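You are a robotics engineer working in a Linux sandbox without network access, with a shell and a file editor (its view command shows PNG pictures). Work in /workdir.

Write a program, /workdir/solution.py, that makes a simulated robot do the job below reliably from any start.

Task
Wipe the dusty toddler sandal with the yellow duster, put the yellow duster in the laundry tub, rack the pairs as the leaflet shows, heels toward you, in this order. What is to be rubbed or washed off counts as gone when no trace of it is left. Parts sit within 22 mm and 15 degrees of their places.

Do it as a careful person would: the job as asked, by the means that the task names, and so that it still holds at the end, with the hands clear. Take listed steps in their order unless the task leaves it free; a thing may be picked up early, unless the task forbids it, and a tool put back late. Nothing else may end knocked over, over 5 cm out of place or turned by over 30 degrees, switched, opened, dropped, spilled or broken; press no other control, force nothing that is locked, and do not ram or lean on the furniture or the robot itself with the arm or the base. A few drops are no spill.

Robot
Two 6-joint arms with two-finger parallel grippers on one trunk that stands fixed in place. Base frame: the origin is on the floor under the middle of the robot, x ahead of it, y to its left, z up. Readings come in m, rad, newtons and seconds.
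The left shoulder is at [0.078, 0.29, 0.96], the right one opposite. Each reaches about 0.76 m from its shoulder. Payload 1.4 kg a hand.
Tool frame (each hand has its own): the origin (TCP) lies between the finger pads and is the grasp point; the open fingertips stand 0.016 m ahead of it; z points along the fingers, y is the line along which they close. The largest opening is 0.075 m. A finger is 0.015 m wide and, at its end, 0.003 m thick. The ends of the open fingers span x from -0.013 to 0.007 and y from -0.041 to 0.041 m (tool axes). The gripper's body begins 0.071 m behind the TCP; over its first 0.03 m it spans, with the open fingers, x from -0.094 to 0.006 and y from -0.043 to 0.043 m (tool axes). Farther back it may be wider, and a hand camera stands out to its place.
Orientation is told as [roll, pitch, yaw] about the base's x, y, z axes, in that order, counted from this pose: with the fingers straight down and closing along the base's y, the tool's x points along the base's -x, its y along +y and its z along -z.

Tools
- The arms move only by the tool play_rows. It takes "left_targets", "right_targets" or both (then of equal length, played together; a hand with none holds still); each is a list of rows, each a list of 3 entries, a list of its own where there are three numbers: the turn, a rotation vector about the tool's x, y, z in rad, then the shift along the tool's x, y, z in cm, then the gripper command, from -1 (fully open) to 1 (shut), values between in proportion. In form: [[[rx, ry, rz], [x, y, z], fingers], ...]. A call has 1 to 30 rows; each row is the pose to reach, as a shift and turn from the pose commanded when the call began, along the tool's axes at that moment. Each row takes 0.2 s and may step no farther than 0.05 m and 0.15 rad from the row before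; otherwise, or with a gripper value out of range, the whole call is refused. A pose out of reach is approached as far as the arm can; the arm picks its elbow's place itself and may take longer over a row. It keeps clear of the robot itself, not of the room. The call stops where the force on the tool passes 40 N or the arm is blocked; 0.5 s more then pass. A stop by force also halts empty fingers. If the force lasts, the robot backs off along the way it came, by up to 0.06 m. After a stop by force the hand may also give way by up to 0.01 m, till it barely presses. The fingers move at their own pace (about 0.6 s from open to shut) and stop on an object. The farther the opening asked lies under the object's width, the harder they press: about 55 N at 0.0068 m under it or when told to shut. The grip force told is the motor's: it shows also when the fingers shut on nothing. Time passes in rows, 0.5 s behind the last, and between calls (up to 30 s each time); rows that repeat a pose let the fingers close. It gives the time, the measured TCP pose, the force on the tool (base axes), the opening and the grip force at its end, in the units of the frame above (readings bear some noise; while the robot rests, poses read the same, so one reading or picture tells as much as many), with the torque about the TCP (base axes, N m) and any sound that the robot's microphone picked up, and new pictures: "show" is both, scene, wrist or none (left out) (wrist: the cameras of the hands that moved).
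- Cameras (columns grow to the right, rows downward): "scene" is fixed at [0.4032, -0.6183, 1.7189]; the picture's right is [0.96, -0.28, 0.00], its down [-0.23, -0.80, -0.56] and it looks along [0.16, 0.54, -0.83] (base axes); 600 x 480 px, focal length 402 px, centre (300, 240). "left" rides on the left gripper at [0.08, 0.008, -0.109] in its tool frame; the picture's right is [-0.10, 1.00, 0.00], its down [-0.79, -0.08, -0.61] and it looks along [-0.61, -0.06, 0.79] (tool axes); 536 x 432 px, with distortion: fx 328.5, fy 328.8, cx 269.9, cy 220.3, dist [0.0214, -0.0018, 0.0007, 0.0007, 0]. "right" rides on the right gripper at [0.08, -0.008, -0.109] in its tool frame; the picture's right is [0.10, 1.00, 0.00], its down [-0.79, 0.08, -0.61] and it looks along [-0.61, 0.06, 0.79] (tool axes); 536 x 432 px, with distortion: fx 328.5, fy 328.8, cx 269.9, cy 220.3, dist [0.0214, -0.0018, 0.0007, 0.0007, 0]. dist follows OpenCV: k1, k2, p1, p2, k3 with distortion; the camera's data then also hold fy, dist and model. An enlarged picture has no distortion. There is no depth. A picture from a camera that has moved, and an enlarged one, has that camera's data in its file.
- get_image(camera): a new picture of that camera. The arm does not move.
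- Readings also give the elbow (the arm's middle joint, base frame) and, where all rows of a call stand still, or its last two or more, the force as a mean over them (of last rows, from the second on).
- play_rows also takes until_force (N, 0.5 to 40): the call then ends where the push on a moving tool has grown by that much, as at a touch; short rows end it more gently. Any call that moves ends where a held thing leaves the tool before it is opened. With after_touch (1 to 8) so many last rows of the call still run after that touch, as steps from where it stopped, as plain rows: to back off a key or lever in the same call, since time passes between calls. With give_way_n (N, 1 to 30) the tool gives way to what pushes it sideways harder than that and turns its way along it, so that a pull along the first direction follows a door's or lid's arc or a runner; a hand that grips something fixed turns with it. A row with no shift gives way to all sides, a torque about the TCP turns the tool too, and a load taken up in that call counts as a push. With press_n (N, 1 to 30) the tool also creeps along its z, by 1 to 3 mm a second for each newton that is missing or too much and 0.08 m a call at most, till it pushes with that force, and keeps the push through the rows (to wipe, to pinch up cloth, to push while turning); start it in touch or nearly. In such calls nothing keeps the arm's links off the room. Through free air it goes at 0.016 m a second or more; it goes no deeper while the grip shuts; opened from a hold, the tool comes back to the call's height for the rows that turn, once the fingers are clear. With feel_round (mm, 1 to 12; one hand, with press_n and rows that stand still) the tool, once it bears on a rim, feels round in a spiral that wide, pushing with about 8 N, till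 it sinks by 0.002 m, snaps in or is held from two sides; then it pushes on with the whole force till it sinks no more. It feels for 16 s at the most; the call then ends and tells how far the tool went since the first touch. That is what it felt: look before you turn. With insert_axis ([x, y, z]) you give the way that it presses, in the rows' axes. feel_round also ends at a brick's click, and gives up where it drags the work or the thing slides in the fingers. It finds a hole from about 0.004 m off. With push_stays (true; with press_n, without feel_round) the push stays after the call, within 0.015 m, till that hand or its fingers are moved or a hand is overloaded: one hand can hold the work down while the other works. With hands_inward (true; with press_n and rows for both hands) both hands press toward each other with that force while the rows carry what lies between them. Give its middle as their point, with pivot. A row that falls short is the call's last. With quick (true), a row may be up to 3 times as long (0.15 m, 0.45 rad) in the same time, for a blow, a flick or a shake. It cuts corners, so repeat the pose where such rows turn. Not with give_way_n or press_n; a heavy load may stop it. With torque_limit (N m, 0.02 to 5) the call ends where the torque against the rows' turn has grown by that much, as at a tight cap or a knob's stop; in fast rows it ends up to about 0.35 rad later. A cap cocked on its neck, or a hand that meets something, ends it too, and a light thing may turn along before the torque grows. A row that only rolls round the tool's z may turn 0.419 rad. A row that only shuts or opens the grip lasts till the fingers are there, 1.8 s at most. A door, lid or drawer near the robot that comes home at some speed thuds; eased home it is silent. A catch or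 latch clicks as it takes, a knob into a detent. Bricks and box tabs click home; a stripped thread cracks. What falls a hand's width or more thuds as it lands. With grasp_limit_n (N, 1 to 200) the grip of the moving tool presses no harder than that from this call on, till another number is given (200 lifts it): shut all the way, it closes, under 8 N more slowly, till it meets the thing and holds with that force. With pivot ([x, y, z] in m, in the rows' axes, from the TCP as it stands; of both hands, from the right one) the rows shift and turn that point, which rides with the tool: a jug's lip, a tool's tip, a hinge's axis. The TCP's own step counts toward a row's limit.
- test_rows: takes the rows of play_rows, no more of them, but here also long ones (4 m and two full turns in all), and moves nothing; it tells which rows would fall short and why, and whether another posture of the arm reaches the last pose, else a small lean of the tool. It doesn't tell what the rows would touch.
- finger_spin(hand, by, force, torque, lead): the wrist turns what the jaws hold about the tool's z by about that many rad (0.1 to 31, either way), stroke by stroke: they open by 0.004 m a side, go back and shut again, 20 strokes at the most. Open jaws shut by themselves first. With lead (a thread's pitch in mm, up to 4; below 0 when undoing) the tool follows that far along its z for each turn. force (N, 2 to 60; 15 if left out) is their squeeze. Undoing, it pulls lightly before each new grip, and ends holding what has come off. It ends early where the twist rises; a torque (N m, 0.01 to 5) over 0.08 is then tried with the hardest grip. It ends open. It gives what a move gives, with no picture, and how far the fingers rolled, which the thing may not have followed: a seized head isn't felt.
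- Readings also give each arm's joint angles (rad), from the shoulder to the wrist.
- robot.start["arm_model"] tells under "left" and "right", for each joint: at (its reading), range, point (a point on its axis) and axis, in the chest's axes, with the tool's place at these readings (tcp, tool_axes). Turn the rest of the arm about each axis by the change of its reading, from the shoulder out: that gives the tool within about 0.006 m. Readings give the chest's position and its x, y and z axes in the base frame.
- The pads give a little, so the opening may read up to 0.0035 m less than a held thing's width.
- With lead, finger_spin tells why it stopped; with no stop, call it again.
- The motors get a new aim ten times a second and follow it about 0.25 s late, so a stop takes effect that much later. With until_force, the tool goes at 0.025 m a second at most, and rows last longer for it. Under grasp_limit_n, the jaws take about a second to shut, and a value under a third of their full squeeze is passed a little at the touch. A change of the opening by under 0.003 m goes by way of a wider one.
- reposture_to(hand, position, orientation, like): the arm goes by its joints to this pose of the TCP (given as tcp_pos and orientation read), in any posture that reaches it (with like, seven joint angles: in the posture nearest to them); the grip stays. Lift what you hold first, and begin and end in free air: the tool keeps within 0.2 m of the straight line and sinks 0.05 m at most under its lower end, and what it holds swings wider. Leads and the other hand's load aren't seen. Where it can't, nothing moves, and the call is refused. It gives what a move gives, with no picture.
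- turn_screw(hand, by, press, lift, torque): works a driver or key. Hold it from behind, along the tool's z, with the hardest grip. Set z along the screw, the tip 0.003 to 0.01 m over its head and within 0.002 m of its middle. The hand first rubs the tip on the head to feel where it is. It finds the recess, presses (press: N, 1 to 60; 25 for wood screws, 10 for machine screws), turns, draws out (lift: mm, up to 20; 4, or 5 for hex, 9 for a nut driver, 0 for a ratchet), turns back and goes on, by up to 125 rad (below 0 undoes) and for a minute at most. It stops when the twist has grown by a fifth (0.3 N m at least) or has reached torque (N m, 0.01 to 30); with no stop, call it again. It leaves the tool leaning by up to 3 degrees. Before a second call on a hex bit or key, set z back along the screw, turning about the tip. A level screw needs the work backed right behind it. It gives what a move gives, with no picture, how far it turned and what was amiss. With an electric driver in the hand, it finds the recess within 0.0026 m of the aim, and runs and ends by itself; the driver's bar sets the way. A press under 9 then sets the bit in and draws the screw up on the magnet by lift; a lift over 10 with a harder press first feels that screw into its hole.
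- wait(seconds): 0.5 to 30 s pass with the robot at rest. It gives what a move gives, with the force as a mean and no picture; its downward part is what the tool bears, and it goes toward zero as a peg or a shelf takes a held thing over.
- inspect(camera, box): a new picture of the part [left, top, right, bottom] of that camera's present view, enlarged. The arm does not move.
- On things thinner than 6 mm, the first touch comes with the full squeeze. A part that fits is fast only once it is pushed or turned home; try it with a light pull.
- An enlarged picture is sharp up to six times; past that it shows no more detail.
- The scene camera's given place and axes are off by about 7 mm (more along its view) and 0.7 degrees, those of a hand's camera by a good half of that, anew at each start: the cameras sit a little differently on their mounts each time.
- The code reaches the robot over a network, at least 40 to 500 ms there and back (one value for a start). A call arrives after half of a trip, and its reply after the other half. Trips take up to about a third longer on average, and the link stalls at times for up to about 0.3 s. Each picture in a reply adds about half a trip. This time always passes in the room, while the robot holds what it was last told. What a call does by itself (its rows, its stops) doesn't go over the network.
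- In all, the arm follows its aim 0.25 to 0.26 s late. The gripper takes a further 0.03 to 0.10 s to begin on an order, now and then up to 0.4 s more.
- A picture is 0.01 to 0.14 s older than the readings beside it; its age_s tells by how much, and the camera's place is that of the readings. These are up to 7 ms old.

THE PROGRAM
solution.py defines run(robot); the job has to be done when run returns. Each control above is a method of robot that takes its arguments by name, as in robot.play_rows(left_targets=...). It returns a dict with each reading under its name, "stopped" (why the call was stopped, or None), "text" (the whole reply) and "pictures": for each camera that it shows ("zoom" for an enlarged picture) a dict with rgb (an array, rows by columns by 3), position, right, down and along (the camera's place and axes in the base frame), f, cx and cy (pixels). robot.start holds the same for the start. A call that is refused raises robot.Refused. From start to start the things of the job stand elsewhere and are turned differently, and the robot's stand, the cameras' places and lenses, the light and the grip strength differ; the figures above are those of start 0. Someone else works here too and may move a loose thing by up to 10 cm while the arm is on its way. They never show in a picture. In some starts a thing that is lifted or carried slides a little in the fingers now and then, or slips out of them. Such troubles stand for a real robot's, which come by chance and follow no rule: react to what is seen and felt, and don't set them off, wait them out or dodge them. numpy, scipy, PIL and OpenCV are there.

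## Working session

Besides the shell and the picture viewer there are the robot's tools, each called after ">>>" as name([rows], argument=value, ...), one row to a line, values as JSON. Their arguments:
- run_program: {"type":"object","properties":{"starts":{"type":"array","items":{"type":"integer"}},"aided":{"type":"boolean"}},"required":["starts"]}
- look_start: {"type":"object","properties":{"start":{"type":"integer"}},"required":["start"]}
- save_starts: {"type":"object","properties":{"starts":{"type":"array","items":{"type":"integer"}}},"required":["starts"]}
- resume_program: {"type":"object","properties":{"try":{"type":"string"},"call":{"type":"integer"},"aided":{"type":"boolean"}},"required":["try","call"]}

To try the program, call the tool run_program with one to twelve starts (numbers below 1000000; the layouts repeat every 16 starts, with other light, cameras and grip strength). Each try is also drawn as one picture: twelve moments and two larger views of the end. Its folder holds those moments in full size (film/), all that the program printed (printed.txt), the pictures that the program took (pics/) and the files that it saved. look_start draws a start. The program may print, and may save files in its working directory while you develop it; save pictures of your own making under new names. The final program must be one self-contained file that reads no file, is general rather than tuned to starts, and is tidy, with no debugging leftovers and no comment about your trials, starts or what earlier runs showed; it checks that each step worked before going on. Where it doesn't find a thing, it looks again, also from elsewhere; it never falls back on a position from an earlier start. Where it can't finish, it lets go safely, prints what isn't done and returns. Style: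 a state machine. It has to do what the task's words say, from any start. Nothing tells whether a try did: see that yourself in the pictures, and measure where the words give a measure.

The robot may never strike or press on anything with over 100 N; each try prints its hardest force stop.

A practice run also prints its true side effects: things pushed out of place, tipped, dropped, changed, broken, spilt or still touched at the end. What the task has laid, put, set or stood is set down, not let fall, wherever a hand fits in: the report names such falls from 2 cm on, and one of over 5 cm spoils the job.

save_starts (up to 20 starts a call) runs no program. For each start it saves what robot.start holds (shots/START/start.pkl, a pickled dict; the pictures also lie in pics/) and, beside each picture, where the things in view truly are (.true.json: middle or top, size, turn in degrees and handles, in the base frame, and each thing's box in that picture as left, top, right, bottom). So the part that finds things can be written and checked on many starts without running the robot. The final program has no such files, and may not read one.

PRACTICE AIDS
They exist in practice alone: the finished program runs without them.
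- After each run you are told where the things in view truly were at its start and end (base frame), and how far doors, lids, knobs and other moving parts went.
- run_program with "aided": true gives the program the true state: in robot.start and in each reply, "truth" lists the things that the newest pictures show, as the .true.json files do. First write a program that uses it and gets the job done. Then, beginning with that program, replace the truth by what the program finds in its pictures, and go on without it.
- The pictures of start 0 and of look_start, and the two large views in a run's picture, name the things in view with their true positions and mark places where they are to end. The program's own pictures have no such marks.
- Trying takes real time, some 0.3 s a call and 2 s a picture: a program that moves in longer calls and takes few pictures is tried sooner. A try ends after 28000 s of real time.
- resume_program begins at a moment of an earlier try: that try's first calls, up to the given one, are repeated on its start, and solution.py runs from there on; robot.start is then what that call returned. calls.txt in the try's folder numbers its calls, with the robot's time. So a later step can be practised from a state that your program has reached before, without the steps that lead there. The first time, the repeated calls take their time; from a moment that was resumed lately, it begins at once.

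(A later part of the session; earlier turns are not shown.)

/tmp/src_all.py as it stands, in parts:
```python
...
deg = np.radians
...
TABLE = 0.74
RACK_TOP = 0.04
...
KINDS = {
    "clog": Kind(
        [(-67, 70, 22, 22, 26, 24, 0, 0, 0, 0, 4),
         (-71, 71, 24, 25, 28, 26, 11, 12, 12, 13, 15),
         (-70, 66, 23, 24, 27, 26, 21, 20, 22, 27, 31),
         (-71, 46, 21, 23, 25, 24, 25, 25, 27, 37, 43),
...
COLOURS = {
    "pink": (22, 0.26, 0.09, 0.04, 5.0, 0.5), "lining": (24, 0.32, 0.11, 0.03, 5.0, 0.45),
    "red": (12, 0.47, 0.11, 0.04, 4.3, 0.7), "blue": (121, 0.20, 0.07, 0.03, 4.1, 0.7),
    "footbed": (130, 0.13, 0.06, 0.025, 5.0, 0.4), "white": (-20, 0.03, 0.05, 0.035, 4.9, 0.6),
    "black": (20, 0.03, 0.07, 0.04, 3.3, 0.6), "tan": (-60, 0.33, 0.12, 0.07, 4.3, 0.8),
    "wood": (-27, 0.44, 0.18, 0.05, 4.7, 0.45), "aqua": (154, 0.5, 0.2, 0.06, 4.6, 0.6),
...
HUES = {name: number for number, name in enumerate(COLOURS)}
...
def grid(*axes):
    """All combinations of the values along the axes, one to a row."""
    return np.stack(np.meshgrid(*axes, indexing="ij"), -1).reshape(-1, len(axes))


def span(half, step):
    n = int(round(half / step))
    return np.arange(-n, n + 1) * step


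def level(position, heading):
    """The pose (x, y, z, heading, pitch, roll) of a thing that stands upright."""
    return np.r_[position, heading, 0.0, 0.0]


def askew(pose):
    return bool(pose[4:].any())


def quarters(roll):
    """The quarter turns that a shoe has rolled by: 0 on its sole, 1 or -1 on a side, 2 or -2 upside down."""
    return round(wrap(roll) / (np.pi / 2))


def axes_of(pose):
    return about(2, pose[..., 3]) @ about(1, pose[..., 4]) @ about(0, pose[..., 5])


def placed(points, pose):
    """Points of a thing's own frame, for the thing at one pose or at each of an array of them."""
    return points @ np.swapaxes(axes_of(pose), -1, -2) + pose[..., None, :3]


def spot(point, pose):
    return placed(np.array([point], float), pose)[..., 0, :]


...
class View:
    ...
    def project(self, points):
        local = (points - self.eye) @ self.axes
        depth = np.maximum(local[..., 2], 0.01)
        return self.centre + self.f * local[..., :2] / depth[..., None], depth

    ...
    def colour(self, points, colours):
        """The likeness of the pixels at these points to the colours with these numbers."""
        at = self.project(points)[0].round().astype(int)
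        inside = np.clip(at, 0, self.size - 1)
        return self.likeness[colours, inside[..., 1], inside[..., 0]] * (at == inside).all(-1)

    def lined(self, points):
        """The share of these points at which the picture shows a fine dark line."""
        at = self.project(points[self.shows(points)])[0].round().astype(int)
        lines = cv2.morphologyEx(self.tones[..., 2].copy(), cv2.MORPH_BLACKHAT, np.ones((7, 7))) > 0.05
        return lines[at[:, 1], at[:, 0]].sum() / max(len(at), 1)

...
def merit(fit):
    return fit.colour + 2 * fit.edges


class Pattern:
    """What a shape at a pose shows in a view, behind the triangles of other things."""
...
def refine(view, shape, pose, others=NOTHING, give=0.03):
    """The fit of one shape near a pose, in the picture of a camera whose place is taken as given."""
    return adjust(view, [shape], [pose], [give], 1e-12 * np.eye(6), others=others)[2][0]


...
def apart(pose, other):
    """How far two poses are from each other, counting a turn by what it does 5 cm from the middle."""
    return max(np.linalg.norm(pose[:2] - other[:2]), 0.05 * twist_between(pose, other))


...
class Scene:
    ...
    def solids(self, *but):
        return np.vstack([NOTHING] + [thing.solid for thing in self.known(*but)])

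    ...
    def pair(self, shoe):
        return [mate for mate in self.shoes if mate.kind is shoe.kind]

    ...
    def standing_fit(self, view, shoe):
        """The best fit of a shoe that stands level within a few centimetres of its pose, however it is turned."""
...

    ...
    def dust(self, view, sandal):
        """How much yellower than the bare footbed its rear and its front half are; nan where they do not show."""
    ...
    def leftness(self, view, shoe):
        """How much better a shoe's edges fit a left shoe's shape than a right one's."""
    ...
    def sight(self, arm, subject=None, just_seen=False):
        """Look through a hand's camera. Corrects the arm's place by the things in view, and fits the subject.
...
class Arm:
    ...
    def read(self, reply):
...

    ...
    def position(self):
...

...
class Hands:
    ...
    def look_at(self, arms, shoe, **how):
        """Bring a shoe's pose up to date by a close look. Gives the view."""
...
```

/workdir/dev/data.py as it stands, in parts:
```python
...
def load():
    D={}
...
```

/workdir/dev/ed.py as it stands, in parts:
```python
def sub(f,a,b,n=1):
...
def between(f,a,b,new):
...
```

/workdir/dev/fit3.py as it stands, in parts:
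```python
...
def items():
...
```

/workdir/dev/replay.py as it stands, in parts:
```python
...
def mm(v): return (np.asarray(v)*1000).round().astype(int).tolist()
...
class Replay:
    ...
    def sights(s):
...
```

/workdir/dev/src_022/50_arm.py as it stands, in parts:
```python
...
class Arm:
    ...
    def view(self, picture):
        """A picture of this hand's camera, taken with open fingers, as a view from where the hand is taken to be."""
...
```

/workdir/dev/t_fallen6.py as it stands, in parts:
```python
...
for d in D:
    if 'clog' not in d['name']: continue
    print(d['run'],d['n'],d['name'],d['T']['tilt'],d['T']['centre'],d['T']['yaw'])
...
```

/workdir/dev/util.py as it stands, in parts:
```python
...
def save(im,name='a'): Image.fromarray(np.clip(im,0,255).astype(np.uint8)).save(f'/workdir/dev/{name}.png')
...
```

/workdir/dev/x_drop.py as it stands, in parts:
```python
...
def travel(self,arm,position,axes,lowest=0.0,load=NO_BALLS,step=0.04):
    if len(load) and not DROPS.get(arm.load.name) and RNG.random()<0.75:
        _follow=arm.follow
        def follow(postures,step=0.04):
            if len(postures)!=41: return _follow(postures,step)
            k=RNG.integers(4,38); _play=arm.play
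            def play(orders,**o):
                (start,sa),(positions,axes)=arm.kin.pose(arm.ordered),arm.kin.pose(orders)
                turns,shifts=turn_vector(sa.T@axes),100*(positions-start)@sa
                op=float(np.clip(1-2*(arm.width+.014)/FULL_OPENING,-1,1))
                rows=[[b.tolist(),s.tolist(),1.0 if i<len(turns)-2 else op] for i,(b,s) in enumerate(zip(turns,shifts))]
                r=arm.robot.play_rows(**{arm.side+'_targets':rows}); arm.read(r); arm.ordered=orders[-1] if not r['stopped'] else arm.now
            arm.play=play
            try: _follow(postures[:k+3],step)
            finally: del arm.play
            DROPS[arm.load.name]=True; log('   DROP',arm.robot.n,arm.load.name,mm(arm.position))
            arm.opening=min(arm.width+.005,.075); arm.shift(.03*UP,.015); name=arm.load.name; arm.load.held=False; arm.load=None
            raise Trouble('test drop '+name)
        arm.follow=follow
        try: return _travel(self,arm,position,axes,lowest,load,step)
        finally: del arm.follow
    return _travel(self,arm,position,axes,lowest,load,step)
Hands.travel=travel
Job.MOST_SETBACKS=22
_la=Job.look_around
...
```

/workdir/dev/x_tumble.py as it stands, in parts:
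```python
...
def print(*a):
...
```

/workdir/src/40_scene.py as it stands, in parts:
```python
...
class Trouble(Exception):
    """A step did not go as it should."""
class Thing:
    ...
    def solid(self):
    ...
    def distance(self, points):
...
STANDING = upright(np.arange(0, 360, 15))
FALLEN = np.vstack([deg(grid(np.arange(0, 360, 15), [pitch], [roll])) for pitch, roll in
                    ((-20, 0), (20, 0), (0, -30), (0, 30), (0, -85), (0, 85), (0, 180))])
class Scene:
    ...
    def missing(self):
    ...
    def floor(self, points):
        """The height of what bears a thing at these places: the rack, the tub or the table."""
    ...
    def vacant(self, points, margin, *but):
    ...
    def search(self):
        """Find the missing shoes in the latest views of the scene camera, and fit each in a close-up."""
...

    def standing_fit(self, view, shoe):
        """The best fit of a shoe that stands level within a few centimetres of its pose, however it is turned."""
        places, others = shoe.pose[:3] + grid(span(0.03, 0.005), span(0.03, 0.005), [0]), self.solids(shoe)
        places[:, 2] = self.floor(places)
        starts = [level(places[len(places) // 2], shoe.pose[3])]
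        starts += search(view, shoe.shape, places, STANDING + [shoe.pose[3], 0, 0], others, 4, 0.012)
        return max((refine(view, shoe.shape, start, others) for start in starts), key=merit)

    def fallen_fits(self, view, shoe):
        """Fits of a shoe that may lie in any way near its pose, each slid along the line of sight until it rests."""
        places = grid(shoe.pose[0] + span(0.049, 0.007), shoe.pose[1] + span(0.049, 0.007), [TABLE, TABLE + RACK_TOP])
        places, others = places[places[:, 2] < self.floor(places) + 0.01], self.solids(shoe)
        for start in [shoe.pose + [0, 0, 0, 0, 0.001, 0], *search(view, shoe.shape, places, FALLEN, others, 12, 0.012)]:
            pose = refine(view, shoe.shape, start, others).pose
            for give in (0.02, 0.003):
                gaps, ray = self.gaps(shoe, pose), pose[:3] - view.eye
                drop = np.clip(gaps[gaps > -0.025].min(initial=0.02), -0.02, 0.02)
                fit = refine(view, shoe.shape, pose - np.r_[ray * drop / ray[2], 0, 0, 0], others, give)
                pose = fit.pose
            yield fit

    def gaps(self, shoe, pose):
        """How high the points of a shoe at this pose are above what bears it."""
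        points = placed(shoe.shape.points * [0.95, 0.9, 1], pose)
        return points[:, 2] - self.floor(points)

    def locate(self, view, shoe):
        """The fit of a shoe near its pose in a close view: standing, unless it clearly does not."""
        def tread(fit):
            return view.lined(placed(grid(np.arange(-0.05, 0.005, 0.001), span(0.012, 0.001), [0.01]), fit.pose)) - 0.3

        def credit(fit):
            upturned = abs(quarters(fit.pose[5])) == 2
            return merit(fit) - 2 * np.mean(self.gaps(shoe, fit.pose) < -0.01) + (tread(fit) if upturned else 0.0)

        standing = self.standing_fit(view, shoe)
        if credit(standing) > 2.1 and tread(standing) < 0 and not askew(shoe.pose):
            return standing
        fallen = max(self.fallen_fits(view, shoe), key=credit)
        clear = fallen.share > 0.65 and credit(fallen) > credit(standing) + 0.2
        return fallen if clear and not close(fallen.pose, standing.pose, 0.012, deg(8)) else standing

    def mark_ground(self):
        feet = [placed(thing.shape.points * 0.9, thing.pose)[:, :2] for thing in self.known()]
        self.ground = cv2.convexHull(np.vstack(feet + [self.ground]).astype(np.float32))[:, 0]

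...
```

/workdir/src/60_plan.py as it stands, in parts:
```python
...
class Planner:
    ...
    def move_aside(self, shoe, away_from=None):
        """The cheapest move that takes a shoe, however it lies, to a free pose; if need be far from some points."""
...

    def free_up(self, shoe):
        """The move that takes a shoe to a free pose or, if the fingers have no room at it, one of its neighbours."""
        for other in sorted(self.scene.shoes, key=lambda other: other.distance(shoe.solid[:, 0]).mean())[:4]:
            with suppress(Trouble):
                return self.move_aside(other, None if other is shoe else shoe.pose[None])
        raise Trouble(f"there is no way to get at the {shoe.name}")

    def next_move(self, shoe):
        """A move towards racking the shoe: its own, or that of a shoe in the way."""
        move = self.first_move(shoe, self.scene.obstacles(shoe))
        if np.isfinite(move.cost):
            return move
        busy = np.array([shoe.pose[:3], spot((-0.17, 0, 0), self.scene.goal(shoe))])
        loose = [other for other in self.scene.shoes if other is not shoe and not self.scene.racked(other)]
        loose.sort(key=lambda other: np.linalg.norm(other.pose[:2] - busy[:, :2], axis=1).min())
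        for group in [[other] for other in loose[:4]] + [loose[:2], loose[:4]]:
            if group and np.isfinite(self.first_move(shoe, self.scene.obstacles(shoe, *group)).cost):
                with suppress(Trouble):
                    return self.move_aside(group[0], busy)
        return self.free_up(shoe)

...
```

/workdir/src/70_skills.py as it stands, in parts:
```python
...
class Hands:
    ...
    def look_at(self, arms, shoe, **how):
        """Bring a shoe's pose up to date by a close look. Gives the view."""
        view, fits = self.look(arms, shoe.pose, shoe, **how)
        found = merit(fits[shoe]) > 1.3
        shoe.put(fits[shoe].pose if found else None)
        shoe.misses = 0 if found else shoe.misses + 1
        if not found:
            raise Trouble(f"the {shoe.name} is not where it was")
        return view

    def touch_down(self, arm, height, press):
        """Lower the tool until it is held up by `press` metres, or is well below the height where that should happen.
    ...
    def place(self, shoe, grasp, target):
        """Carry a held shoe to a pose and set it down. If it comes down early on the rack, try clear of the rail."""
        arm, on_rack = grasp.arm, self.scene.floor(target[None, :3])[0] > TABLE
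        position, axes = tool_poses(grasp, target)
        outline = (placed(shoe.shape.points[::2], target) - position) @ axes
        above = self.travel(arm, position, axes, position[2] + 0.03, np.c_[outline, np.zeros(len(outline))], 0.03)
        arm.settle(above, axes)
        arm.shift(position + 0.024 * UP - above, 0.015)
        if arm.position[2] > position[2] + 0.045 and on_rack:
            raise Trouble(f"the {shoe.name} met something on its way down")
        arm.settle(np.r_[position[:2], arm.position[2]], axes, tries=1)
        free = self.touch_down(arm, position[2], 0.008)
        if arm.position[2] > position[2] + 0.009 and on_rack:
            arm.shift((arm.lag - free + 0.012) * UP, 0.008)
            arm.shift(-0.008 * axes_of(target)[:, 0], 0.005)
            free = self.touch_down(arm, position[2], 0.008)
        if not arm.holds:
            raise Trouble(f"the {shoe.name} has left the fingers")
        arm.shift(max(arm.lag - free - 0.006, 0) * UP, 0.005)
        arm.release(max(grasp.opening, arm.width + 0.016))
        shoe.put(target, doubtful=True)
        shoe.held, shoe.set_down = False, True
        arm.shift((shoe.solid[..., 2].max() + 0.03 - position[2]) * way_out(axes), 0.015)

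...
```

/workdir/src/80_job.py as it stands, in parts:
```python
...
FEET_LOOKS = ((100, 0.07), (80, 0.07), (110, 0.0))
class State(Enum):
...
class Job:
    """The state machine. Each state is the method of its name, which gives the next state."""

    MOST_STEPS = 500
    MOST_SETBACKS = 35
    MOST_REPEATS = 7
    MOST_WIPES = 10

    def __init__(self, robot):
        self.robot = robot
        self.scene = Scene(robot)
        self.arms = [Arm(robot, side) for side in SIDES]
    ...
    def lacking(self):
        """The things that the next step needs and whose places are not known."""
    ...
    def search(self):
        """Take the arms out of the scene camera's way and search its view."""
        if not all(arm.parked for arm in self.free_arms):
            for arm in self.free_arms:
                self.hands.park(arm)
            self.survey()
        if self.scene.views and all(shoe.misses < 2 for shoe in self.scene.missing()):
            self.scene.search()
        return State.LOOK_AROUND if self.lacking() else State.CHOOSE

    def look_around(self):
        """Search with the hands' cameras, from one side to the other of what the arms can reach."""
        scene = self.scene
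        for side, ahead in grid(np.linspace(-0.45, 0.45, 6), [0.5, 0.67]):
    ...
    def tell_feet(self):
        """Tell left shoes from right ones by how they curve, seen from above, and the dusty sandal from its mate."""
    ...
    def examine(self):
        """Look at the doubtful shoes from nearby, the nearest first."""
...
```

```bash
cd /workdir; cat /tmp/bash_jobs.1000/d68fae32e7a0/rc 2>/dev/null; cat /tmp/bash_jobs.1000/d68fae32e7a0/stderr | tail -5; pgrep -af t_ctl; ls -la /tmp/ctl*.pkl; for s in 61 63; do grep -B4 -A8 -E "moved\[.*\] -?[0-9]+ \[.*\] true" runs/033_start$s/log.txt | grep -vE "settle|touch" | cut -c1-190; echo; done
```

```text
0
-rw-r--r-- 1 agent agent 575615 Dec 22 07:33 /tmp/ctl0.pkl
-rw-r--r-- 1 agent agent 612998 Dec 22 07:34 /tmp/ctl1.pkl
   sight#33 left q[-16, 48, 46, -18] w[24, -2, -2] inn[-5, 2, -4, 18, 16, -4] rra:2.6/0.2 lsa:2.2/0.6 rsa:2.2/0.6 rsl:2.5/1.0
     right slip-on moved[-3, 1] 0  true[473, -38, 740] 157 tilt0 d[10, -3] -1
     leftness right slip-on y-0.04 -9.0 side5 el99 
   sight#36 right q[-3, -44, 12, 5] w[-1, -4, 1] inn[3, 0, 0, -1, -2, -2] rsl:2.3/0.6 rsa:2.2/1.0
     right sandal moved[-3, -2] 1 [ 1. -7.] true[487, -140, 740] 6 tilt0 d[8, -5] -0
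     leftness right sandal y-0.15 -11.7 side-33 el100 [-0.0177  0.0031]
   sight#39 right q[-2, -45, 11, 5] w[-1, -4, 1] inn[1, 0, 0, -1, -1, 0] lsl:2.5/0.4 rtr:2.2/0.9
     right trainer moved[-1, -2] -1  true[480, -297, 740] 29 tilt0 d[9, -5] -2
     leftness right trainer y-0.30 10.5 side3 el100 
   sight#42 right q[-4, -45, 12, 6] w[-1, -4, 1] inn[-1, -1, -1, 2, 1, -1] ttu:2.1/0.3 lsl:2.6/1.0
     left slip-on moved[4, -2] 1  true[553, -480, 740] -127 tilt0 d[10, -6] -1
     leftness left slip-on y-0.49 10.6 side-4 el100 
   TOLD [np.True_, np.True_, np.True_, np.True_] left sandal

204 t432 SURVEY 
206 t432 CHOOSE 
206 t432 EXAMINE 
   sight#208 left q[0, 29, 37, 0] w[9, 15, 1] inn[1, 0, 0, 3, -1, -1] rra:2.6/0.3 rsl:2.3/1.0 lsa:2.1/0.8
     left sandal moved[16, 57] 10 [-0. -9.] true[549, 177, 740] 16 tilt0 d[-1, 17] -0
208 t439 SURVEY 
210 t439 CHOOSE 
210 t439 APPROACH left sandal left tilt0 st-0.04 roll0 f0 -> [534, 190, 740] 0 cost1.01
   sight#212 left q[0, 30, 37, 0] w[8, 14, 2] inn[-1, -1, 0, 1, 1, -1] rra:2.5/0.2 rcl:2.3/0.6 rtr:2.2/0.6 rsl:2.4/0.4 lsa:2.4/1.0
     left sandal moved[2, 3] 0  true[549, 177, 740] 16 tilt0 d[1, 19] 0
212 t453 PICK 
   sight#214 left q[0, 30, 36, 1] w[9, 14, 2] inn[0, -1, 1, -2, -1, 1] rtr:2.4/0.3 rsl:2.5/0.3 lsa:2.4/1.0
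     left sandal moved[0, 1] 0  true[549, 177, 740] 16 tilt0 d[1, 20] 1
```

```bash
cd /workdir
cat > dev/t_ctl2.py <<'E'
import sys; sys.path.insert(0,'/workdir/dev')
from util import *
D=pickle.load(open('/tmp/ctl0.pkl','rb'))+pickle.load(open('/tmp/ctl1.pkl','rb'))
print(len(D),sum(len(d['rows'])>1 for d in D))
def right(r,T): return abs(r['tilt']-T['tilt'])<(8 if T['tilt']<45 else 30)
base=lambda r:r['colour']+2*r['edges']-2*r['sunk']+r['up']*(r['tread']-.3)
S={'base':base,'over':lambda r:base(r)-2*r['over2']}
for k in (.0002,.0003,.0004): S[f'len{k}']=lambda r,k=k:base(r)-2*r['over2']+k*r['length']
for k,f in S.items():
    lead=[];ctl=[]
    for d in D:
        rows=d['rows']; b=max([r for r in rows[1:] if r['share']>.65],key=f,default=None)
        if b is None or d['T'] is None: continue
        if d['T']['tilt']>3: lead.append(f"{f(b)-f(rows[0]):.2f}{'' if right(b,d['T']) else '!'}{'s' if b['st'] else ''}")
        elif not b['st']: ctl.append((round(f(b)-f(rows[0]),2),d['run'][-2:],d['n'],d['name'],int(b['tilt'])))
    print(k,' '.join(lead),'\n    controls',len(ctl),sorted(ctl)[::-1][:8])
print([(d['run'][-2:],d['n'],d['name'].split()[1][:3],d['T']['tilt']) for d in D if d['T'] and d['T']['tilt']>3])
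print('over of standing',np.sort([d['rows'][0]['over2'] for d in D])[-8:].round(2))
for d in D:
    if (d['run'],d['n']) in (('033_start61',36),('033_start63',208),('033_start59',172),('033_start59',176)):
        print(d['run'],d['n'],d['T']['centre'],d['T']['yaw']+90,(d['before'][:3]*1000).round())
        f=S['over']
        for r in [d['rows'][0]]+sorted(d['rows'][1:],key=base)[::-1][:3]: print('   ',(r['pose'][:3]*1000).round(),np.degrees(r['pose'][3:]).round(),np.round([r[k] for k in ('colour','edges','share','sunk','gap','over','over2','length')],2),'%.2f'%f(r))
E
python3 dev/t_ctl2.py
```

```text
478 214
base 0.93 1.22 0.66 0.64 0.91 1.78 0.44 0.33 0.60 0.70 0.21 1.42 0.28 0.58 0.69 0.68 0.74 0.79 0.63 0.56 0.70 0.90 0.53 1.89 1.43 1.26 
    controls 18 [(np.float64(1.73), '63', 208, 'left sandal', 7), (np.float64(1.57), '60', 39, 'right trainer', 14), (np.float64(0.24), '59', 172, 'right clog', 94), (np.float64(0.14), '26', 128, 'left clog', 23), (np.float64(0.08), '53', 38, 'left sandal', 8), (np.float64(0.04), '62', 27, 'left trainer', 10), (np.float64(-0.0), '62', 38, 'left sandal', 10), (np.float64(-0.0), '59', 31, 'left sandal', 11)]
over 0.93 1.22 0.66 0.64 0.91 1.76 0.44 0.33 0.60 0.70 0.30 1.42 0.28 0.58 0.69 0.68 0.74 0.79 0.63 0.56 1.11 0.73 0.53 1.89 1.43 1.26 
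    controls 17 [(np.float64(1.73), '63', 208, 'left sandal', 7), (np.float64(1.69), '59', 176, 'right clog', 175), (np.float64(1.57), '60', 39, 'right trainer', 14), (np.float64(0.14), '26', 128, 'left clog', 23), (np.float64(0.08), '53', 38, 'left sandal', 8), (np.float64(0.04), '62', 27, 'left trainer', 10), (np.float64(-0.0), '62', 38, 'left sandal', 10), (np.float64(-0.0), '59', 31, 'left sandal', 11)]
len0.0002 0.95 1.23 0.67 0.65 0.95 1.77 0.35 0.21 0.55 0.71 0.34 1.47 0.30 0.61 0.70 0.70 0.78 0.83 0.63 0.56 1.14 0.75 0.55 1.84 1.39 1.28 
    controls 16 [(np.float64(1.65), '63', 208, 'left sandal', 7), (np.float64(1.62), '59', 176, 'right clog', 175), (np.float64(1.53), '60', 39, 'right trainer', 14), (np.float64(0.34), '61', 36, 'right sandal', 8), (np.float64(0.09), '53', 38, 'left sandal', 8), (np.float64(0.05), '49', 37, 'left sandal', 16), (np.float64(0.05), '48', 33, 'right sandal', 17), (np.float64(0.04), '62', 27, 'left trainer', 10)]
len0.0003 0.96 1.23 0.67 0.65 0.98 1.78 0.30 0.15 0.53 0.72 0.36 1.49 0.31 0.62 0.70 0.71 0.80 0.85 0.64 0.56 1.15 0.77 0.56 1.82 1.37 1.29 
    controls 16 [(np.float64(1.65), '59', 176, 'right clog', 18), (np.float64(1.61), '63', 208, 'left sandal', 7), (np.float64(1.51), '60', 39, 'right trainer', 14), (np.float64(0.34), '61', 36, 'right sandal', 8), (np.float64(0.1), '53', 38, 'left sandal', 8), (np.float64(0.08), '48', 33, 'right sandal', 17), (np.float64(0.07), '49', 37, 'left sandal', 16), (np.float64(0.06), '52', 36, 'left sandal', 11)]
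len0.0004 0.97 1.23 0.67 0.65 1.01 1.78 0.26 0.10 0.50 0.73 0.39 1.52 0.32 0.64 0.70 0.72 0.82 0.86 0.64 0.55 1.17 0.78 0.57 1.79 1.35 1.31 
    controls 18 [(np.float64(1.68), '59', 176, 'right clog', 18), (np.float64(1.57), '63', 208, 'left sandal', 7), (np.float64(1.48), '60', 39, 'right trainer', 14), (np.float64(0.34), '61', 36, 'right sandal', 8), (np.float64(0.12), '48', 33, 'right sandal', 17), (np.float64(0.11), '53', 38, 'left sandal', 8), (np.float64(0.1), '49', 37, 'left sandal', 16), (np.float64(0.07), '62', 33, 'right sandal', 19)]
[('27', 118, 'san', 18), ('27', 122, 'san', 18), ('35', 141, 'sli', 94), ('35', 162, 'sli', 94), ('38', 145, 'san', 30), ('38', 214, 'san', 9), ('40', 365, 'clo', 165), ('40', 384, 'clo', 164), ('40', 408, 'clo', 165), ('45', 120, 'san', 17), ('t2', 63, 'clo', 23), ('t0', 64, 'san', 91), ('34', 57, 'clo', 17), ('34', 137, 'san', 16), ('34', 180, 'san', 17), ('37', 58, 'clo', 23), ('39', 56, 'clo', 33), ('39', 64, 'clo', 33), ('41', 70, 'clo', 24), ('41', 95, 'tra', 15), ('41', 158, 'tra', 4), ('41', 325, 'tra', 31), ('46', 95, 'clo', 81), ('t4', 95, 'san', 149), ('t4', 121, 'san', 160), ('t1', 111, 'san', 91)]
over of standing [0.   0.   0.   0.   0.   0.05 0.2  1.  ]
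033_start59 172 [0.614, 0.137, 0.805] 1.0 [615. 132. 780.]
    [615. 133. 780.] [1. 0. 0.] [  0.52   0.75   1.     0.     0.     0.     0.   976.31] 2.02
    [605. 177. 809.] [ -1.   3. -94.] [  0.76   0.75   0.9    0.     0.     1.     0.52 501.06] 1.22
    [613. 182. 807.] [194.   6.  80.] [  0.74   0.7    0.85   0.     0.     1.     0.63 382.6 ] 0.88
    [609. 184. 806.] [  3.  -3. -96.] [  0.67   0.73   0.77   0.     0.     1.     0.78 400.2 ] 0.58
033_start59 176 [0.612, 0.202, 0.805] 1.0 [605. 178. 810.]
    [614. 199. 780.] [1. 0. 0.] [  0.57   0.73   0.99   0.     0.     1.     1.   825.17] 0.03
    [602. 181. 815.] [  -3.    4. -106.] [  0.65   0.67   0.95   0.     0.     1.     0.51 450.97] 0.96
    [607. 137. 827.] [  0.  -3. 177.] [  0.5    0.76   1.     0.    -0.     0.     0.   479.87] 1.72
    [607. 198. 826.] [  2.  -1. 181.] [  0.58   0.67   1.     0.    -0.     1.     0.52 495.94] 0.58
033_start61 36 [0.487, -0.14, 0.763] 6.0 [ 499. -143.  740.]
    [ 497. -144.  740.] [6. 0. 0.] [  0.62   0.63   1.     0.     0.     0.     0.   965.88] 1.87
    [ 496. -144.  741.] [6. 1. 0.] [  0.86   0.68   1.     0.     0.     0.     0.   885.72] 2.22
    [ 496. -146.  743.] [ 5.  1. -8.] [  0.84   0.69   1.     0.    -0.     0.     0.   962.47] 2.21
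    [ 496. -142.  743.] [6. 1. 9.] [  0.84   0.67   1.     0.    -0.     0.     0.   961.34] 2.17
033_start63 208 [0.549, 0.177, 0.763] 16.0 [532. 137. 740.]
    [553. 167. 740.] [338.   0.   0.] [   0.09    0.21    1.      0.      0.      0.      0.   1246.07] 0.52
    [550. 194. 742.] [16. -0. -8.] [  0.83   0.71   0.82   0.    -0.     0.     0.   853.25] 2.25
    [540. 191. 747.] [15.  9. -4.] [  0.76   0.54   0.88   0.    -0.     0.     0.   927.32] 1.83
    [548. 196. 756.] [12. -9. 26.] [  0.63   0.58   0.78   0.    -0.     0.     0.   932.52] 1.80
```

```bash
cd /workdir; cat > /tmp/col.py <<'E'
exec(open('/workdir/dev/replay.py').read())
R=Replay('/workdir/runs/033_start61'); sc=R.scene
for n,st,arm,sub_ in R.sights():
    if n!=36: continue
    keep={}
    def locate(view,shoe):
        keep['v']=view; keep['s']=sc.standing_fit(view,shoe); return keep['s']
    sc.locate=locate; sc.sight(arm,sub_); v=keep['v']; ims=[]
    for pose in (keep['s'].pose, keep['s'].pose+[0,0,.001,0,.01,0],keep['s'].pose+[0,-.002,.003,0,.02,-.14]):
        p=Pattern(v,sub_.shape,pose,sc.solids(sub_)); c=v.colour(placed(p.middles,pose),p.colours)
        print([(list(COLOURS)[k],round(p.areas[p.colours==k].sum(),2),round((c*p.areas)[p.colours==k].sum(),2)) for k in np.unique(p.colours)])
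        im=cv2.resize(gam(v.rgb,.7),None,fx=2,fy=2)
        for m,a,cc,k in zip(v.project(placed(p.middles,pose))[0],p.areas,c,p.colours):
            cv2.circle(im,(2*m).astype(int).tolist(),int(1+40*np.sqrt(a)),(0,255,0) if cc>0 else (255,0,0),1 if k==HUES['tan'] else -1)
        cx,cy=(2*v.project(pose[:3])[0]).astype(int); ims.append(im[max(cy-330,0):max(cy-330,0)+660,cx-200:cx+200])
    save(np.hstack(ims))
E
python3 /tmp/col.py
```

```text
[('pink', np.float64(0.34), np.float64(0.25)), ('footbed', np.float64(0.63), np.float64(0.4)), ('tan', np.float64(0.03), np.float64(-0.03))]
[('pink', np.float64(0.38), np.float64(0.29)), ('footbed', np.float64(0.59), np.float64(0.59)), ('tan', np.float64(0.02), np.float64(-0.02))]
[('pink', np.float64(0.38), np.float64(0.28)), ('footbed', np.float64(0.58), np.float64(0.58)), ('tan', np.float64(0.03), np.float64(-0.03))]
```

View /workdir/dev/a.png

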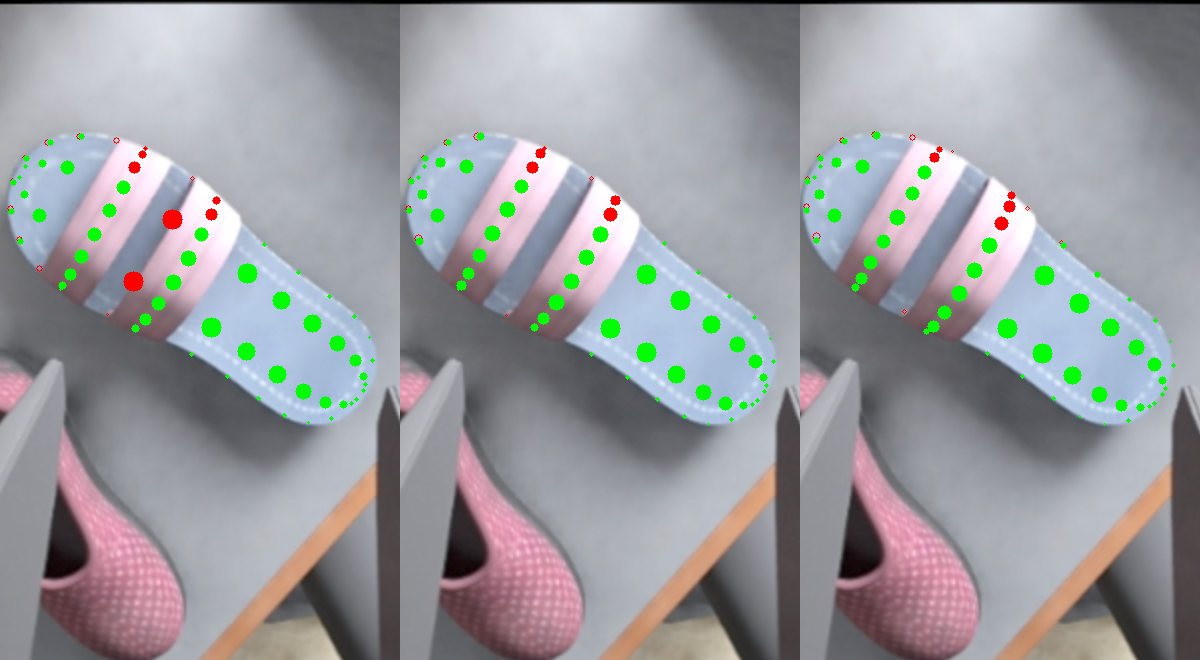

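```bash
cd /workdir; for s in runs/033_*; do echo -n "$(grep -cE '^[0-9]+ t[0-9]+ [A-Z_]+' $s/log.txt) "; done; echo; grep -h -B1 "release#" runs/033_start{48,49,50,51,52,53,58,60,61,62,63}/log.txt | grep touch | awk '{print $2}' | sort -n | uniq -c | tr '\n' ';'; echo
python3 - <<'E'
exec(open('dev/ed.py').read())
between('40_scene.py','    def standing_fit(self, view, shoe):','    def mark_ground(self):','''    def standing_fit(self, view, shoe):
        """The best fit of a shoe that stands level within a few centimetres of its pose, however it is turned."""
        places, others = shoe.pose[:3] + grid(span(0.03, 0.005), span(0.03, 0.005), [0]), self.solids(shoe)
        places[:, 2] = self.floor(places)
        starts = [self.stood_up(shoe.pose), *search(view, shoe.shape, places, STANDING + [shoe.pose[3], 0, 0], others, 4, 0.012)]
        return max((refine(view, shoe.shape, start, others) for start in starts), key=lambda fit: self.credit(shoe, fit))

    def stood_up(self, pose):
        return level(np.r_[pose[:2], self.floor(pose[None, :3])], pose[3])

    def fallen_fits(self, view, shoe):
        """Fits of a shoe that may lie in any way near its pose, each slid along the line of sight until it rests."""
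        places = grid(shoe.pose[0] + span(0.049, 0.007), shoe.pose[1] + span(0.049, 0.007), [TABLE, TABLE + RACK_TOP])
        places, others = places[places[:, 2] < self.floor(places) + 0.01], self.solids(shoe)
        for start in [shoe.pose + [0, 0, 0, 0, 0.001, 0], *search(view, shoe.shape, places, FALLEN, others, 12, 0.012)]:
            pose = refine(view, shoe.shape, start, others).pose
            for give in (0.02, 0.003):
                gaps, ray = self.gaps(shoe, pose), pose[:3] - view.eye
                drop = np.clip(gaps[gaps > -0.025].min(initial=0.02), -0.02, 0.02)
                fit = refine(view, shoe.shape, pose - np.r_[ray * drop / ray[2], 0, 0, 0], others, give)
                pose = fit.pose
            yield fit

    def gaps(self, shoe, pose):
        """How high the points of a shoe at this pose are above what bears it."""
        points = placed(shoe.shape.points * [0.95, 0.9, 1], pose)
        return points[:, 2] - self.floor(points)

    def credit(self, shoe, fit):
        """The merit of a shoe's fit, less for what of it would lie within the furniture or the other shoes."""
        within = ~self.vacant(placed(shoe.shape.points * [0.85, 0.7, 0.8], fit.pose), 0.001, shoe)
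        return merit(fit) - 2 * np.mean(self.gaps(shoe, fit.pose) < -0.01) - 2 * within.mean()

    def locate(self, view, shoe):
        """The fit of a shoe near its pose in a close view: standing, unless it clearly does not."""
        def tread(fit):
            return view.lined(placed(grid(np.arange(-0.05, 0.005, 0.001), span(0.012, 0.001), [0.01]), fit.pose)) - 0.3

        def score(fit):
            return self.credit(shoe, fit) + (tread(fit) if abs(quarters(fit.pose[5])) == 2 else 0.0)

        standing = self.standing_fit(view, shoe)
        if score(standing) > 2.1 and tread(standing) < 0 and not askew(shoe.pose):
            return standing
        fallen = max(self.fallen_fits(view, shoe), key=score)
        standing = max(standing, refine(view, shoe.shape, self.stood_up(fallen.pose), self.solids(shoe)), key=score)
        lead = 0.5 if shoe.passed or axes_of(fallen.pose)[2, 2] > np.cos(deg(12)) else 0.2
        return fallen if fallen.share > 0.65 and score(fallen) > score(standing) + lead else standing

''')
sub('70_skills.py','found = merit(fits[shoe]) > 1.3','found = self.scene.credit(shoe, fits[shoe]) > 1.3')
sub('70_skills.py','''            free = self.touch_down(arm, position[2], 0.008)
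        if not arm.holds:
''','''            free = self.touch_down(arm, position[2], 0.008)
            if arm.position[2] > position[2] + 0.016:
                raise Trouble(f"the {shoe.name} does not come down on the rack")
        if not arm.holds:
''')
between('60_plan.py','    def free_up(self, shoe):','    def next_move','''    def free_up(self, shoe):
        """The move that takes a shoe to a free pose or, if the fingers have no room at it, one of its neighbours."""
        gaps = {other: other.distance(shoe.solid[:, 0]).min() for other in self.scene.shoes if other is not shoe}
        for other in [shoe] + [other for other in sorted(gaps, key=gaps.get) if gaps[other] < 0.03]:
            with suppress(Trouble):
                return self.move_aside(other, None if other is shoe else shoe.pose[None])
        raise Trouble(f"there is no way to get at the {shoe.name}")

''')
sub('80_job.py','''        """Take the arms out of the scene camera's way and search its view."""
''','''        """Take the arms out of the scene camera's way and search its view; if in vain, first settle what is in doubt."""
''')
sub('80_job.py','''        if self.scene.views and all(shoe.misses < 2 for shoe in self.scene.missing()):
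            self.scene.search()
        return State.LOOK_AROUND if self.lacking() else State.CHOOSE
''','''        if self.scene.views and all(shoe.misses < 2 for shoe in self.scene.missing()):
            self.scene.search()
        if not self.lacking():
            return State.CHOOSE
        in_doubt = any(shoe.doubtful for shoe in self.scene.shoes)
        return State.EXAMINE if in_doubt and not self.unaligned and not self.duster_arm else State.LOOK_AROUND
''')
sub('80_job.py','MOST_STEPS = 500','MOST_STEPS = 400')
E
cat > /tmp/loc.py <<'E'
exec(open('/workdir/dev/replay.py').read())
part=int(sys.argv[1])
CASES={'026_start27':[118,122],'026_start34':[57,137,180],'026_start35':[141,162],'026_start37':[58],'026_start38':[145,214],'026_start39':[56,64],'026_start40':[365,384,408],'026_start41':[70,95,158,325],'026_start45':[120],'026_start46':[95],'032_start2':[63],'032_start4':[95,121,148],'032_start0':[64],'032_start1':[111],'025_start26':[128],'033_start59':[172],'033_start61':[36],'033_start63':[208],'033_start60':[39],'033_start53':[38]}
for run,ns in list(CASES.items())[part::2]:
    R=Replay('/workdir/runs/'+run); sc=R.scene
    for n,st,arm,sub_ in R.sights():
        if n not in ns: continue
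        v,fits=sc.sight(arm,sub_); f=fits[sub_]
        T=min([t for t in R.C[n][3]['truth'] if sub_.name.split()[1] in t['name']],key=lambda t:np.linalg.norm(np.array(t['centre'][:2])-sub_.pose[:2]))
        print(run,n,sub_.name,'true tilt',T['tilt'],'fit',np.degrees(f.pose[4:]).round(),'credit %.2f share %.2f'%(sc.credit(sub_,f),f.share),mm(spot((0,0,T['size'][2]/2),f.pose)-T['centre']))
E
(OMP_NUM_THREADS=1 python3 /tmp/loc.py 0 & OMP_NUM_THREADS=1 python3 /tmp/loc.py 1; wait) | sort
```

```text
120 98 106 108 102 97 106 501 115 104 103 112 
      1 -6;      1 -5;      4 -4;     10 -3;     15 -2;     21 -1;     10 -0;     18 0;     23 1;     10 2;      4 3;      2 4;      1 5;      2 7;      1 26;
025_start26 128 left clog true tilt 0 fit [0. 0.] credit 1.30 share 0.83 [38, -7, 1]
026_start27 118 left sandal true tilt 18 fit [-18.   5.] credit 2.40 share 1.00 [-2, 5, 0]
026_start27 122 left sandal true tilt 18 fit [-18.   1.] credit 2.44 share 1.00 [-2, 5, 0]
026_start34 137 left sandal true tilt 16 fit [-17.  -2.] credit 2.25 share 1.00 [6, -16, -1]
026_start34 180 right sandal true tilt 17 fit [-17.  -2.] credit 2.43 share 1.00 [5, -15, -1]
026_start34 57 left clog true tilt 17 fit [0. 0.] credit 2.30 share 0.99 [10, -13, -16]
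026_start35 141 right slip-on true tilt 94 fit [ -3. -95.] credit 1.55 share 1.00 [-9, -8, -1]
026_start35 162 right slip-on true tilt 94 fit [ -2. -87.] credit 1.57 share 0.90 [-14, -8, 0]
026_start37 58 left clog true tilt 23 fit [-22.  -3.] credit 2.36 share 0.96 [-5, -9, 1]
026_start38 145 left sandal true tilt 30 fit [-27.  -7.] credit 1.79 share 0.93 [-13, -5, 0]
026_start38 214 right sandal true tilt 9 fit [-8. -6.] credit 2.33 share 1.00 [-8, -8, 2]
026_start39 56 left clog true tilt 33 fit [-33.   2.] credit 2.53 share 1.00 [12, 7, 0]
026_start39 64 left clog true tilt 33 fit [-33.   3.] credit 2.56 share 1.00 [12, 6, 0]
026_start40 365 right clog true tilt 165 fit [ 10. 193.] credit 2.16 share 1.00 [1, 8, 8]
026_start40 384 right clog true tilt 164 fit [-13. 184.] credit 2.44 share 1.00 [18, 5, -2]
026_start40 408 right clog true tilt 165 fit [-13. 185.] credit 2.52 share 1.00 [9, 9, 2]
026_start41 158 right trainer true tilt 4 fit [0. 0.] credit 0.94 share 1.00 [1, -20, 1]
026_start41 325 left trainer true tilt 31 fit [ 32. -13.] credit 1.72 share 0.88 [-4, -4, -6]
026_start41 70 left clog true tilt 24 fit [-23.   1.] credit 2.35 share 1.00 [-8, -17, 2]
026_start41 95 right trainer true tilt 15 fit [-14.  -1.] credit 2.43 share 1.00 [-10, -24, 2]
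026_start45 120 left sandal true tilt 17 fit [-21.   0.] credit 2.13 share 1.00 [3, -15, 3]
026_start46 95 right clog true tilt 81 fit [ -6. -80.] credit 2.46 share 0.94 [-14, 4, -1]
032_start0 64 right sandal true tilt 91 fit [-7. 87.] credit 2.24 share 0.96 [-4, 3, 3]
032_start1 111 right sandal true tilt 91 fit [-2. 91.] credit 2.09 share 0.97 [-1, -8, -3]
032_start2 63 right clog true tilt 23 fit [ -2. -26.] credit 2.09 share 1.00 [-11, 12, 0]
032_start4 121 right sandal true tilt 160 fit [-14. 175.] credit 2.45 share 1.00 [0, 7, 1]
032_start4 95 right sandal true tilt 149 fit [  1. 176.] credit 2.42 share 0.78 [8, 9, 2]
033_start53 38 left sandal true tilt 0 fit [0. 0.] credit 1.99 share 1.00 [3, -15, 0]
033_start59 172 right clog true tilt 0 fit [0. 0.] credit 2.05 share 1.00 [2, -4, 1]
033_start60 39 right trainer true tilt 0 fit [-7. 11.] credit 1.49 share 0.78 [5, 10, 12]
033_start61 36 right sandal true tilt 0 fit [0. 0.] credit 1.87 share 1.00 [9, -3, 0]
033_start63 208 left sandal true tilt 0 fit [0. 0.] credit 2.41 share 0.86 [2, 19, 0]
```

```bash
cd /workdir; grep -B14 -A8 "touch 26" runs/033_start{48,49,50,51,52,53,58,60,61,62,63}/log.txt | cut -c17-190; cat > dev/more_cases.py <<'E'
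CASES={'026_start41':[158],'033_start60':[39]}
E
(OMP_NUM_THREADS=1 python3 dev/t_fallen2.py 0 & OMP_NUM_THREADS=1 python3 dev/t_fallen2.py 1; wait); sed -i "s/    if 'clog' not in d\['name'\]: continue//" dev/t_fallen6.py; python3 dev/t_fallen6.py
```

```text
/log.txt-299 t626 SURVEY 
/log.txt-301 t626 CHOOSE 
/log.txt-301 t626 APPROACH right trainer left tilt0 st-0.04 roll0 f0 -> [506, 145, 740] 0 cost2.48
/log.txt-   sight#304 left q[11, 2, 13, 23] w[-4, -9, -2] inn[1, -1, 1, -5, -4, 0] rra:1.7/0.2 lcl:2.4/0.6 rcl:2.1/0.4 rsa:0.0/0.0 rtr:1.9/1.0
/log.txt-     right trainer moved[1, 1] -0  true[537, 326, 740] -4 tilt0 d[-6, -3] 2
/log.txt-304 t643 PICK 
/log.txt-   sight#306 left q[11, 2, 13, 23] w[-4, -9, -2] inn[0, 0, -1, 0, -1, 0] rtr:2.0/1.0
/log.txt-     right trainer moved[-1, 3] -1  true[537, 326, 740] -4 tilt0 d[-7, 0] 1
/log.txt-   settle left [-2, -3, -4]->[1, 0, 1] calls..309
/log.txt-   settle left [2, 1, 10]->[0, -1, 1] calls..311
/log.txt-   grip#312 left right trainer w0.0437 at[488, 328, 779]
/log.txt-312 t660 PLACE 
/log.txt-   settle left [-3, -2, -2]->[0, -1, 1] calls..316
/log.txt-   settle left [2, -1, 0]->[2, -1, 0] calls..317
/log.txt:   touch 26 free0 lag[-2, -2, 15] calls..319
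/log.txt-   release#321 left w0.0398 at[468, 144, 808] moved[2, -1, -1]
/log.txt-322 t675 EXAMINE 
/log.txt-   sight#324 left q[12, 1, 12, 23] w[-4, -8, -2] inn[0, 1, 0, -4, -2, 3] rra:2.4/0.1 lsa:2.4/0.5 rsa:2.2/0.5 rsl:2.3/0.9 rtr:2.2/1.0
/log.txt-     right trainer moved[3, 8] 14  true[514, 158, 740] 13 tilt0 d[-4, -5] 1
/log.txt-324 t677 SURVEY 
/log.txt-326 t677 CHOOSE 
/log.txt-326 t677 APPROACH right trainer right tilt48 st-0.05 roll0 f0 -> [712, -59, 780] 1 cost1.34
/log.txt-   sight#329 right q[9, 63, 6, -3] w[15, -11, -2] inn[0, 0, -1, -6, -1, 1] rra:2.4/0.3 lcl:1.9/0.9 rcl:1.9/1.0 lsa:2.2/1.0 ltr:2.3/0.8 rsl:1.9/1.0 rtr:2.0/1.0
026_start41 158 right trainer 4 [0.62, -0.044, 0.814] -91.0
    4 [589. -60. 785.] [10. 11.  0.] [ 0.27  0.48  0.99  0.   -0.  ] 1.23 len 0.56
    3 [642. -62. 781.] [ -2. -18.   1.] [ 0.16  0.44  1.    0.   -0.  ] 1.04 len 0.66
    6 [604. -67. 784.] [ -1.   0. -11.] [0.25 0.39 1.   0.   0.  ] 1.03 len 0.68
    8 [602. -40. 792.] [-2.  4. 31.] [ 0.2   0.36  1.    0.   -0.  ] 0.93 len 0.62
    0 [624. -64. 780.] [535.   0.   0.] [0.13 0.39 1.   0.   0.  ] 0.91 len 0.63
    12 [599. -52. 791.] [-0.  2. 27.] [0.12 0.38 1.   0.   0.  ] 0.87 len 0.72
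033_start60 39 right trainer 0 [0.535, -0.294, 0.775] -100.0
    2 [ 545. -278.  752.] [351.  -7.  12.] [0.37 0.56 0.78 0.   0.  ] 1.49 len 0.62
    12 [ 550. -263.  762.] [168.   3. -77.] [ 0.52  0.48  0.54  0.   -0.  ] 1.48 len 0.39
    13 [ 566. -253.  762.] [182.  -1. -82.] [0.48 0.4  0.52 0.   0.  ] 1.27 len 0.33
    3 [ 549. -250.  761.] [179.   1. -80.] [0.42 0.41 0.68 0.   0.  ] 1.24 len 0.43
    4 [ 543. -256.  762.] [340.  -2.  79.] [0.35 0.39 0.9  0.   0.  ] 1.12 len 0.47
    5 [ 561. -252.  763.] [347.  -2.  80.] [0.38 0.36 0.79 0.   0.  ] 1.10 len 0.41
```

View /workdir/dev/a.png

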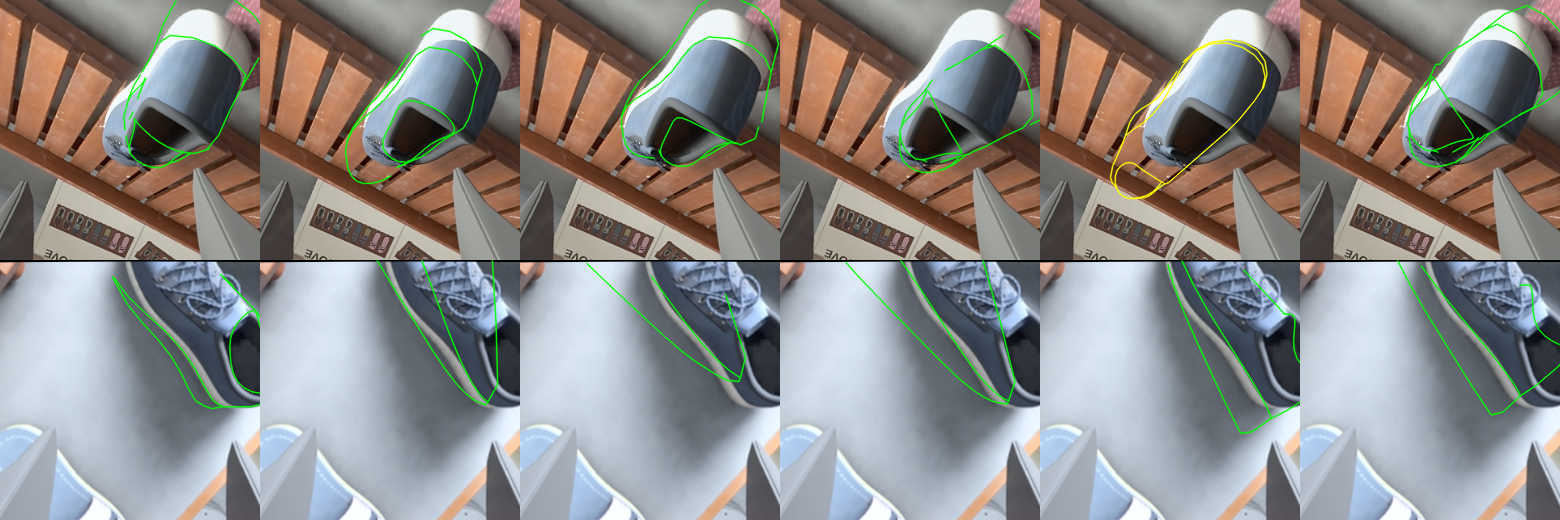

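```bash
cd /workdir; python3 - <<'E'
exec(open('dev/ed.py').read())
between('80_job.py','    def tell_feet(self):','    def examine(self):','''    def tell_feet(self):
        """Tell left shoes from right ones by how they curve, seen from above, and the dusty sandal from its mate."""
        scene = self.scene
        shoe = min((shoe for shoe in scene.shoes if not shoe.told), key=lambda shoe: (len(shoe.curves), -shoe.pose[1]))
        (slope, clear), before = FEET_LOOKS[min(len(shoe.curves), len(FEET_LOOKS) - 1)], shoe.pose
        view = self.hands.look_at(self.free_arms, shoe, slope=deg(slope), keen=4)
        if apart(shoe.pose, before) > 0.02:
            return State.TELL_FEET
        shoe.curves.append(scene.leftness(view, shoe))
        shoe.dust = np.nansum(scene.dust(view, shoe))
        left, right = scene.pair(shoe)
        lead = sum(left.curves) - sum(right.curves)
        if len(left.curves) == len(right.curves) and abs(lead) >= clear:
            left.told = right.told = True
            if shoe.kind is KINDS["sandal"] and not self.wiped:
                scene.sandal = left if (left.dust > right.dust) == (lead > 0) else right
            if lead < 0:
                left.pose, right.pose = right.pose, left.pose
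        return State.SURVEY if all(shoe.told for shoe in scene.shoes) else State.TELL_FEET

''')
E
sed -i 's/lambda j,r,b:log(.   TOLD./lambda j,r,b:r is State.SURVEY and log("   TOLD"/' dev/dbg.py
sed -i 's/^Job.MOST_SETBACKS=22/Job.MOST_SETBACKS=22; Job.MOST_STEPS=230/; s/RNG.random()<0.75/RNG.random()<0.6/' dev/x_drop.py
python3 dev/final.py 'runs/033_*'; dev/build.sh dbg dev/x_drop.py
```

```text
2088 solution.py
```

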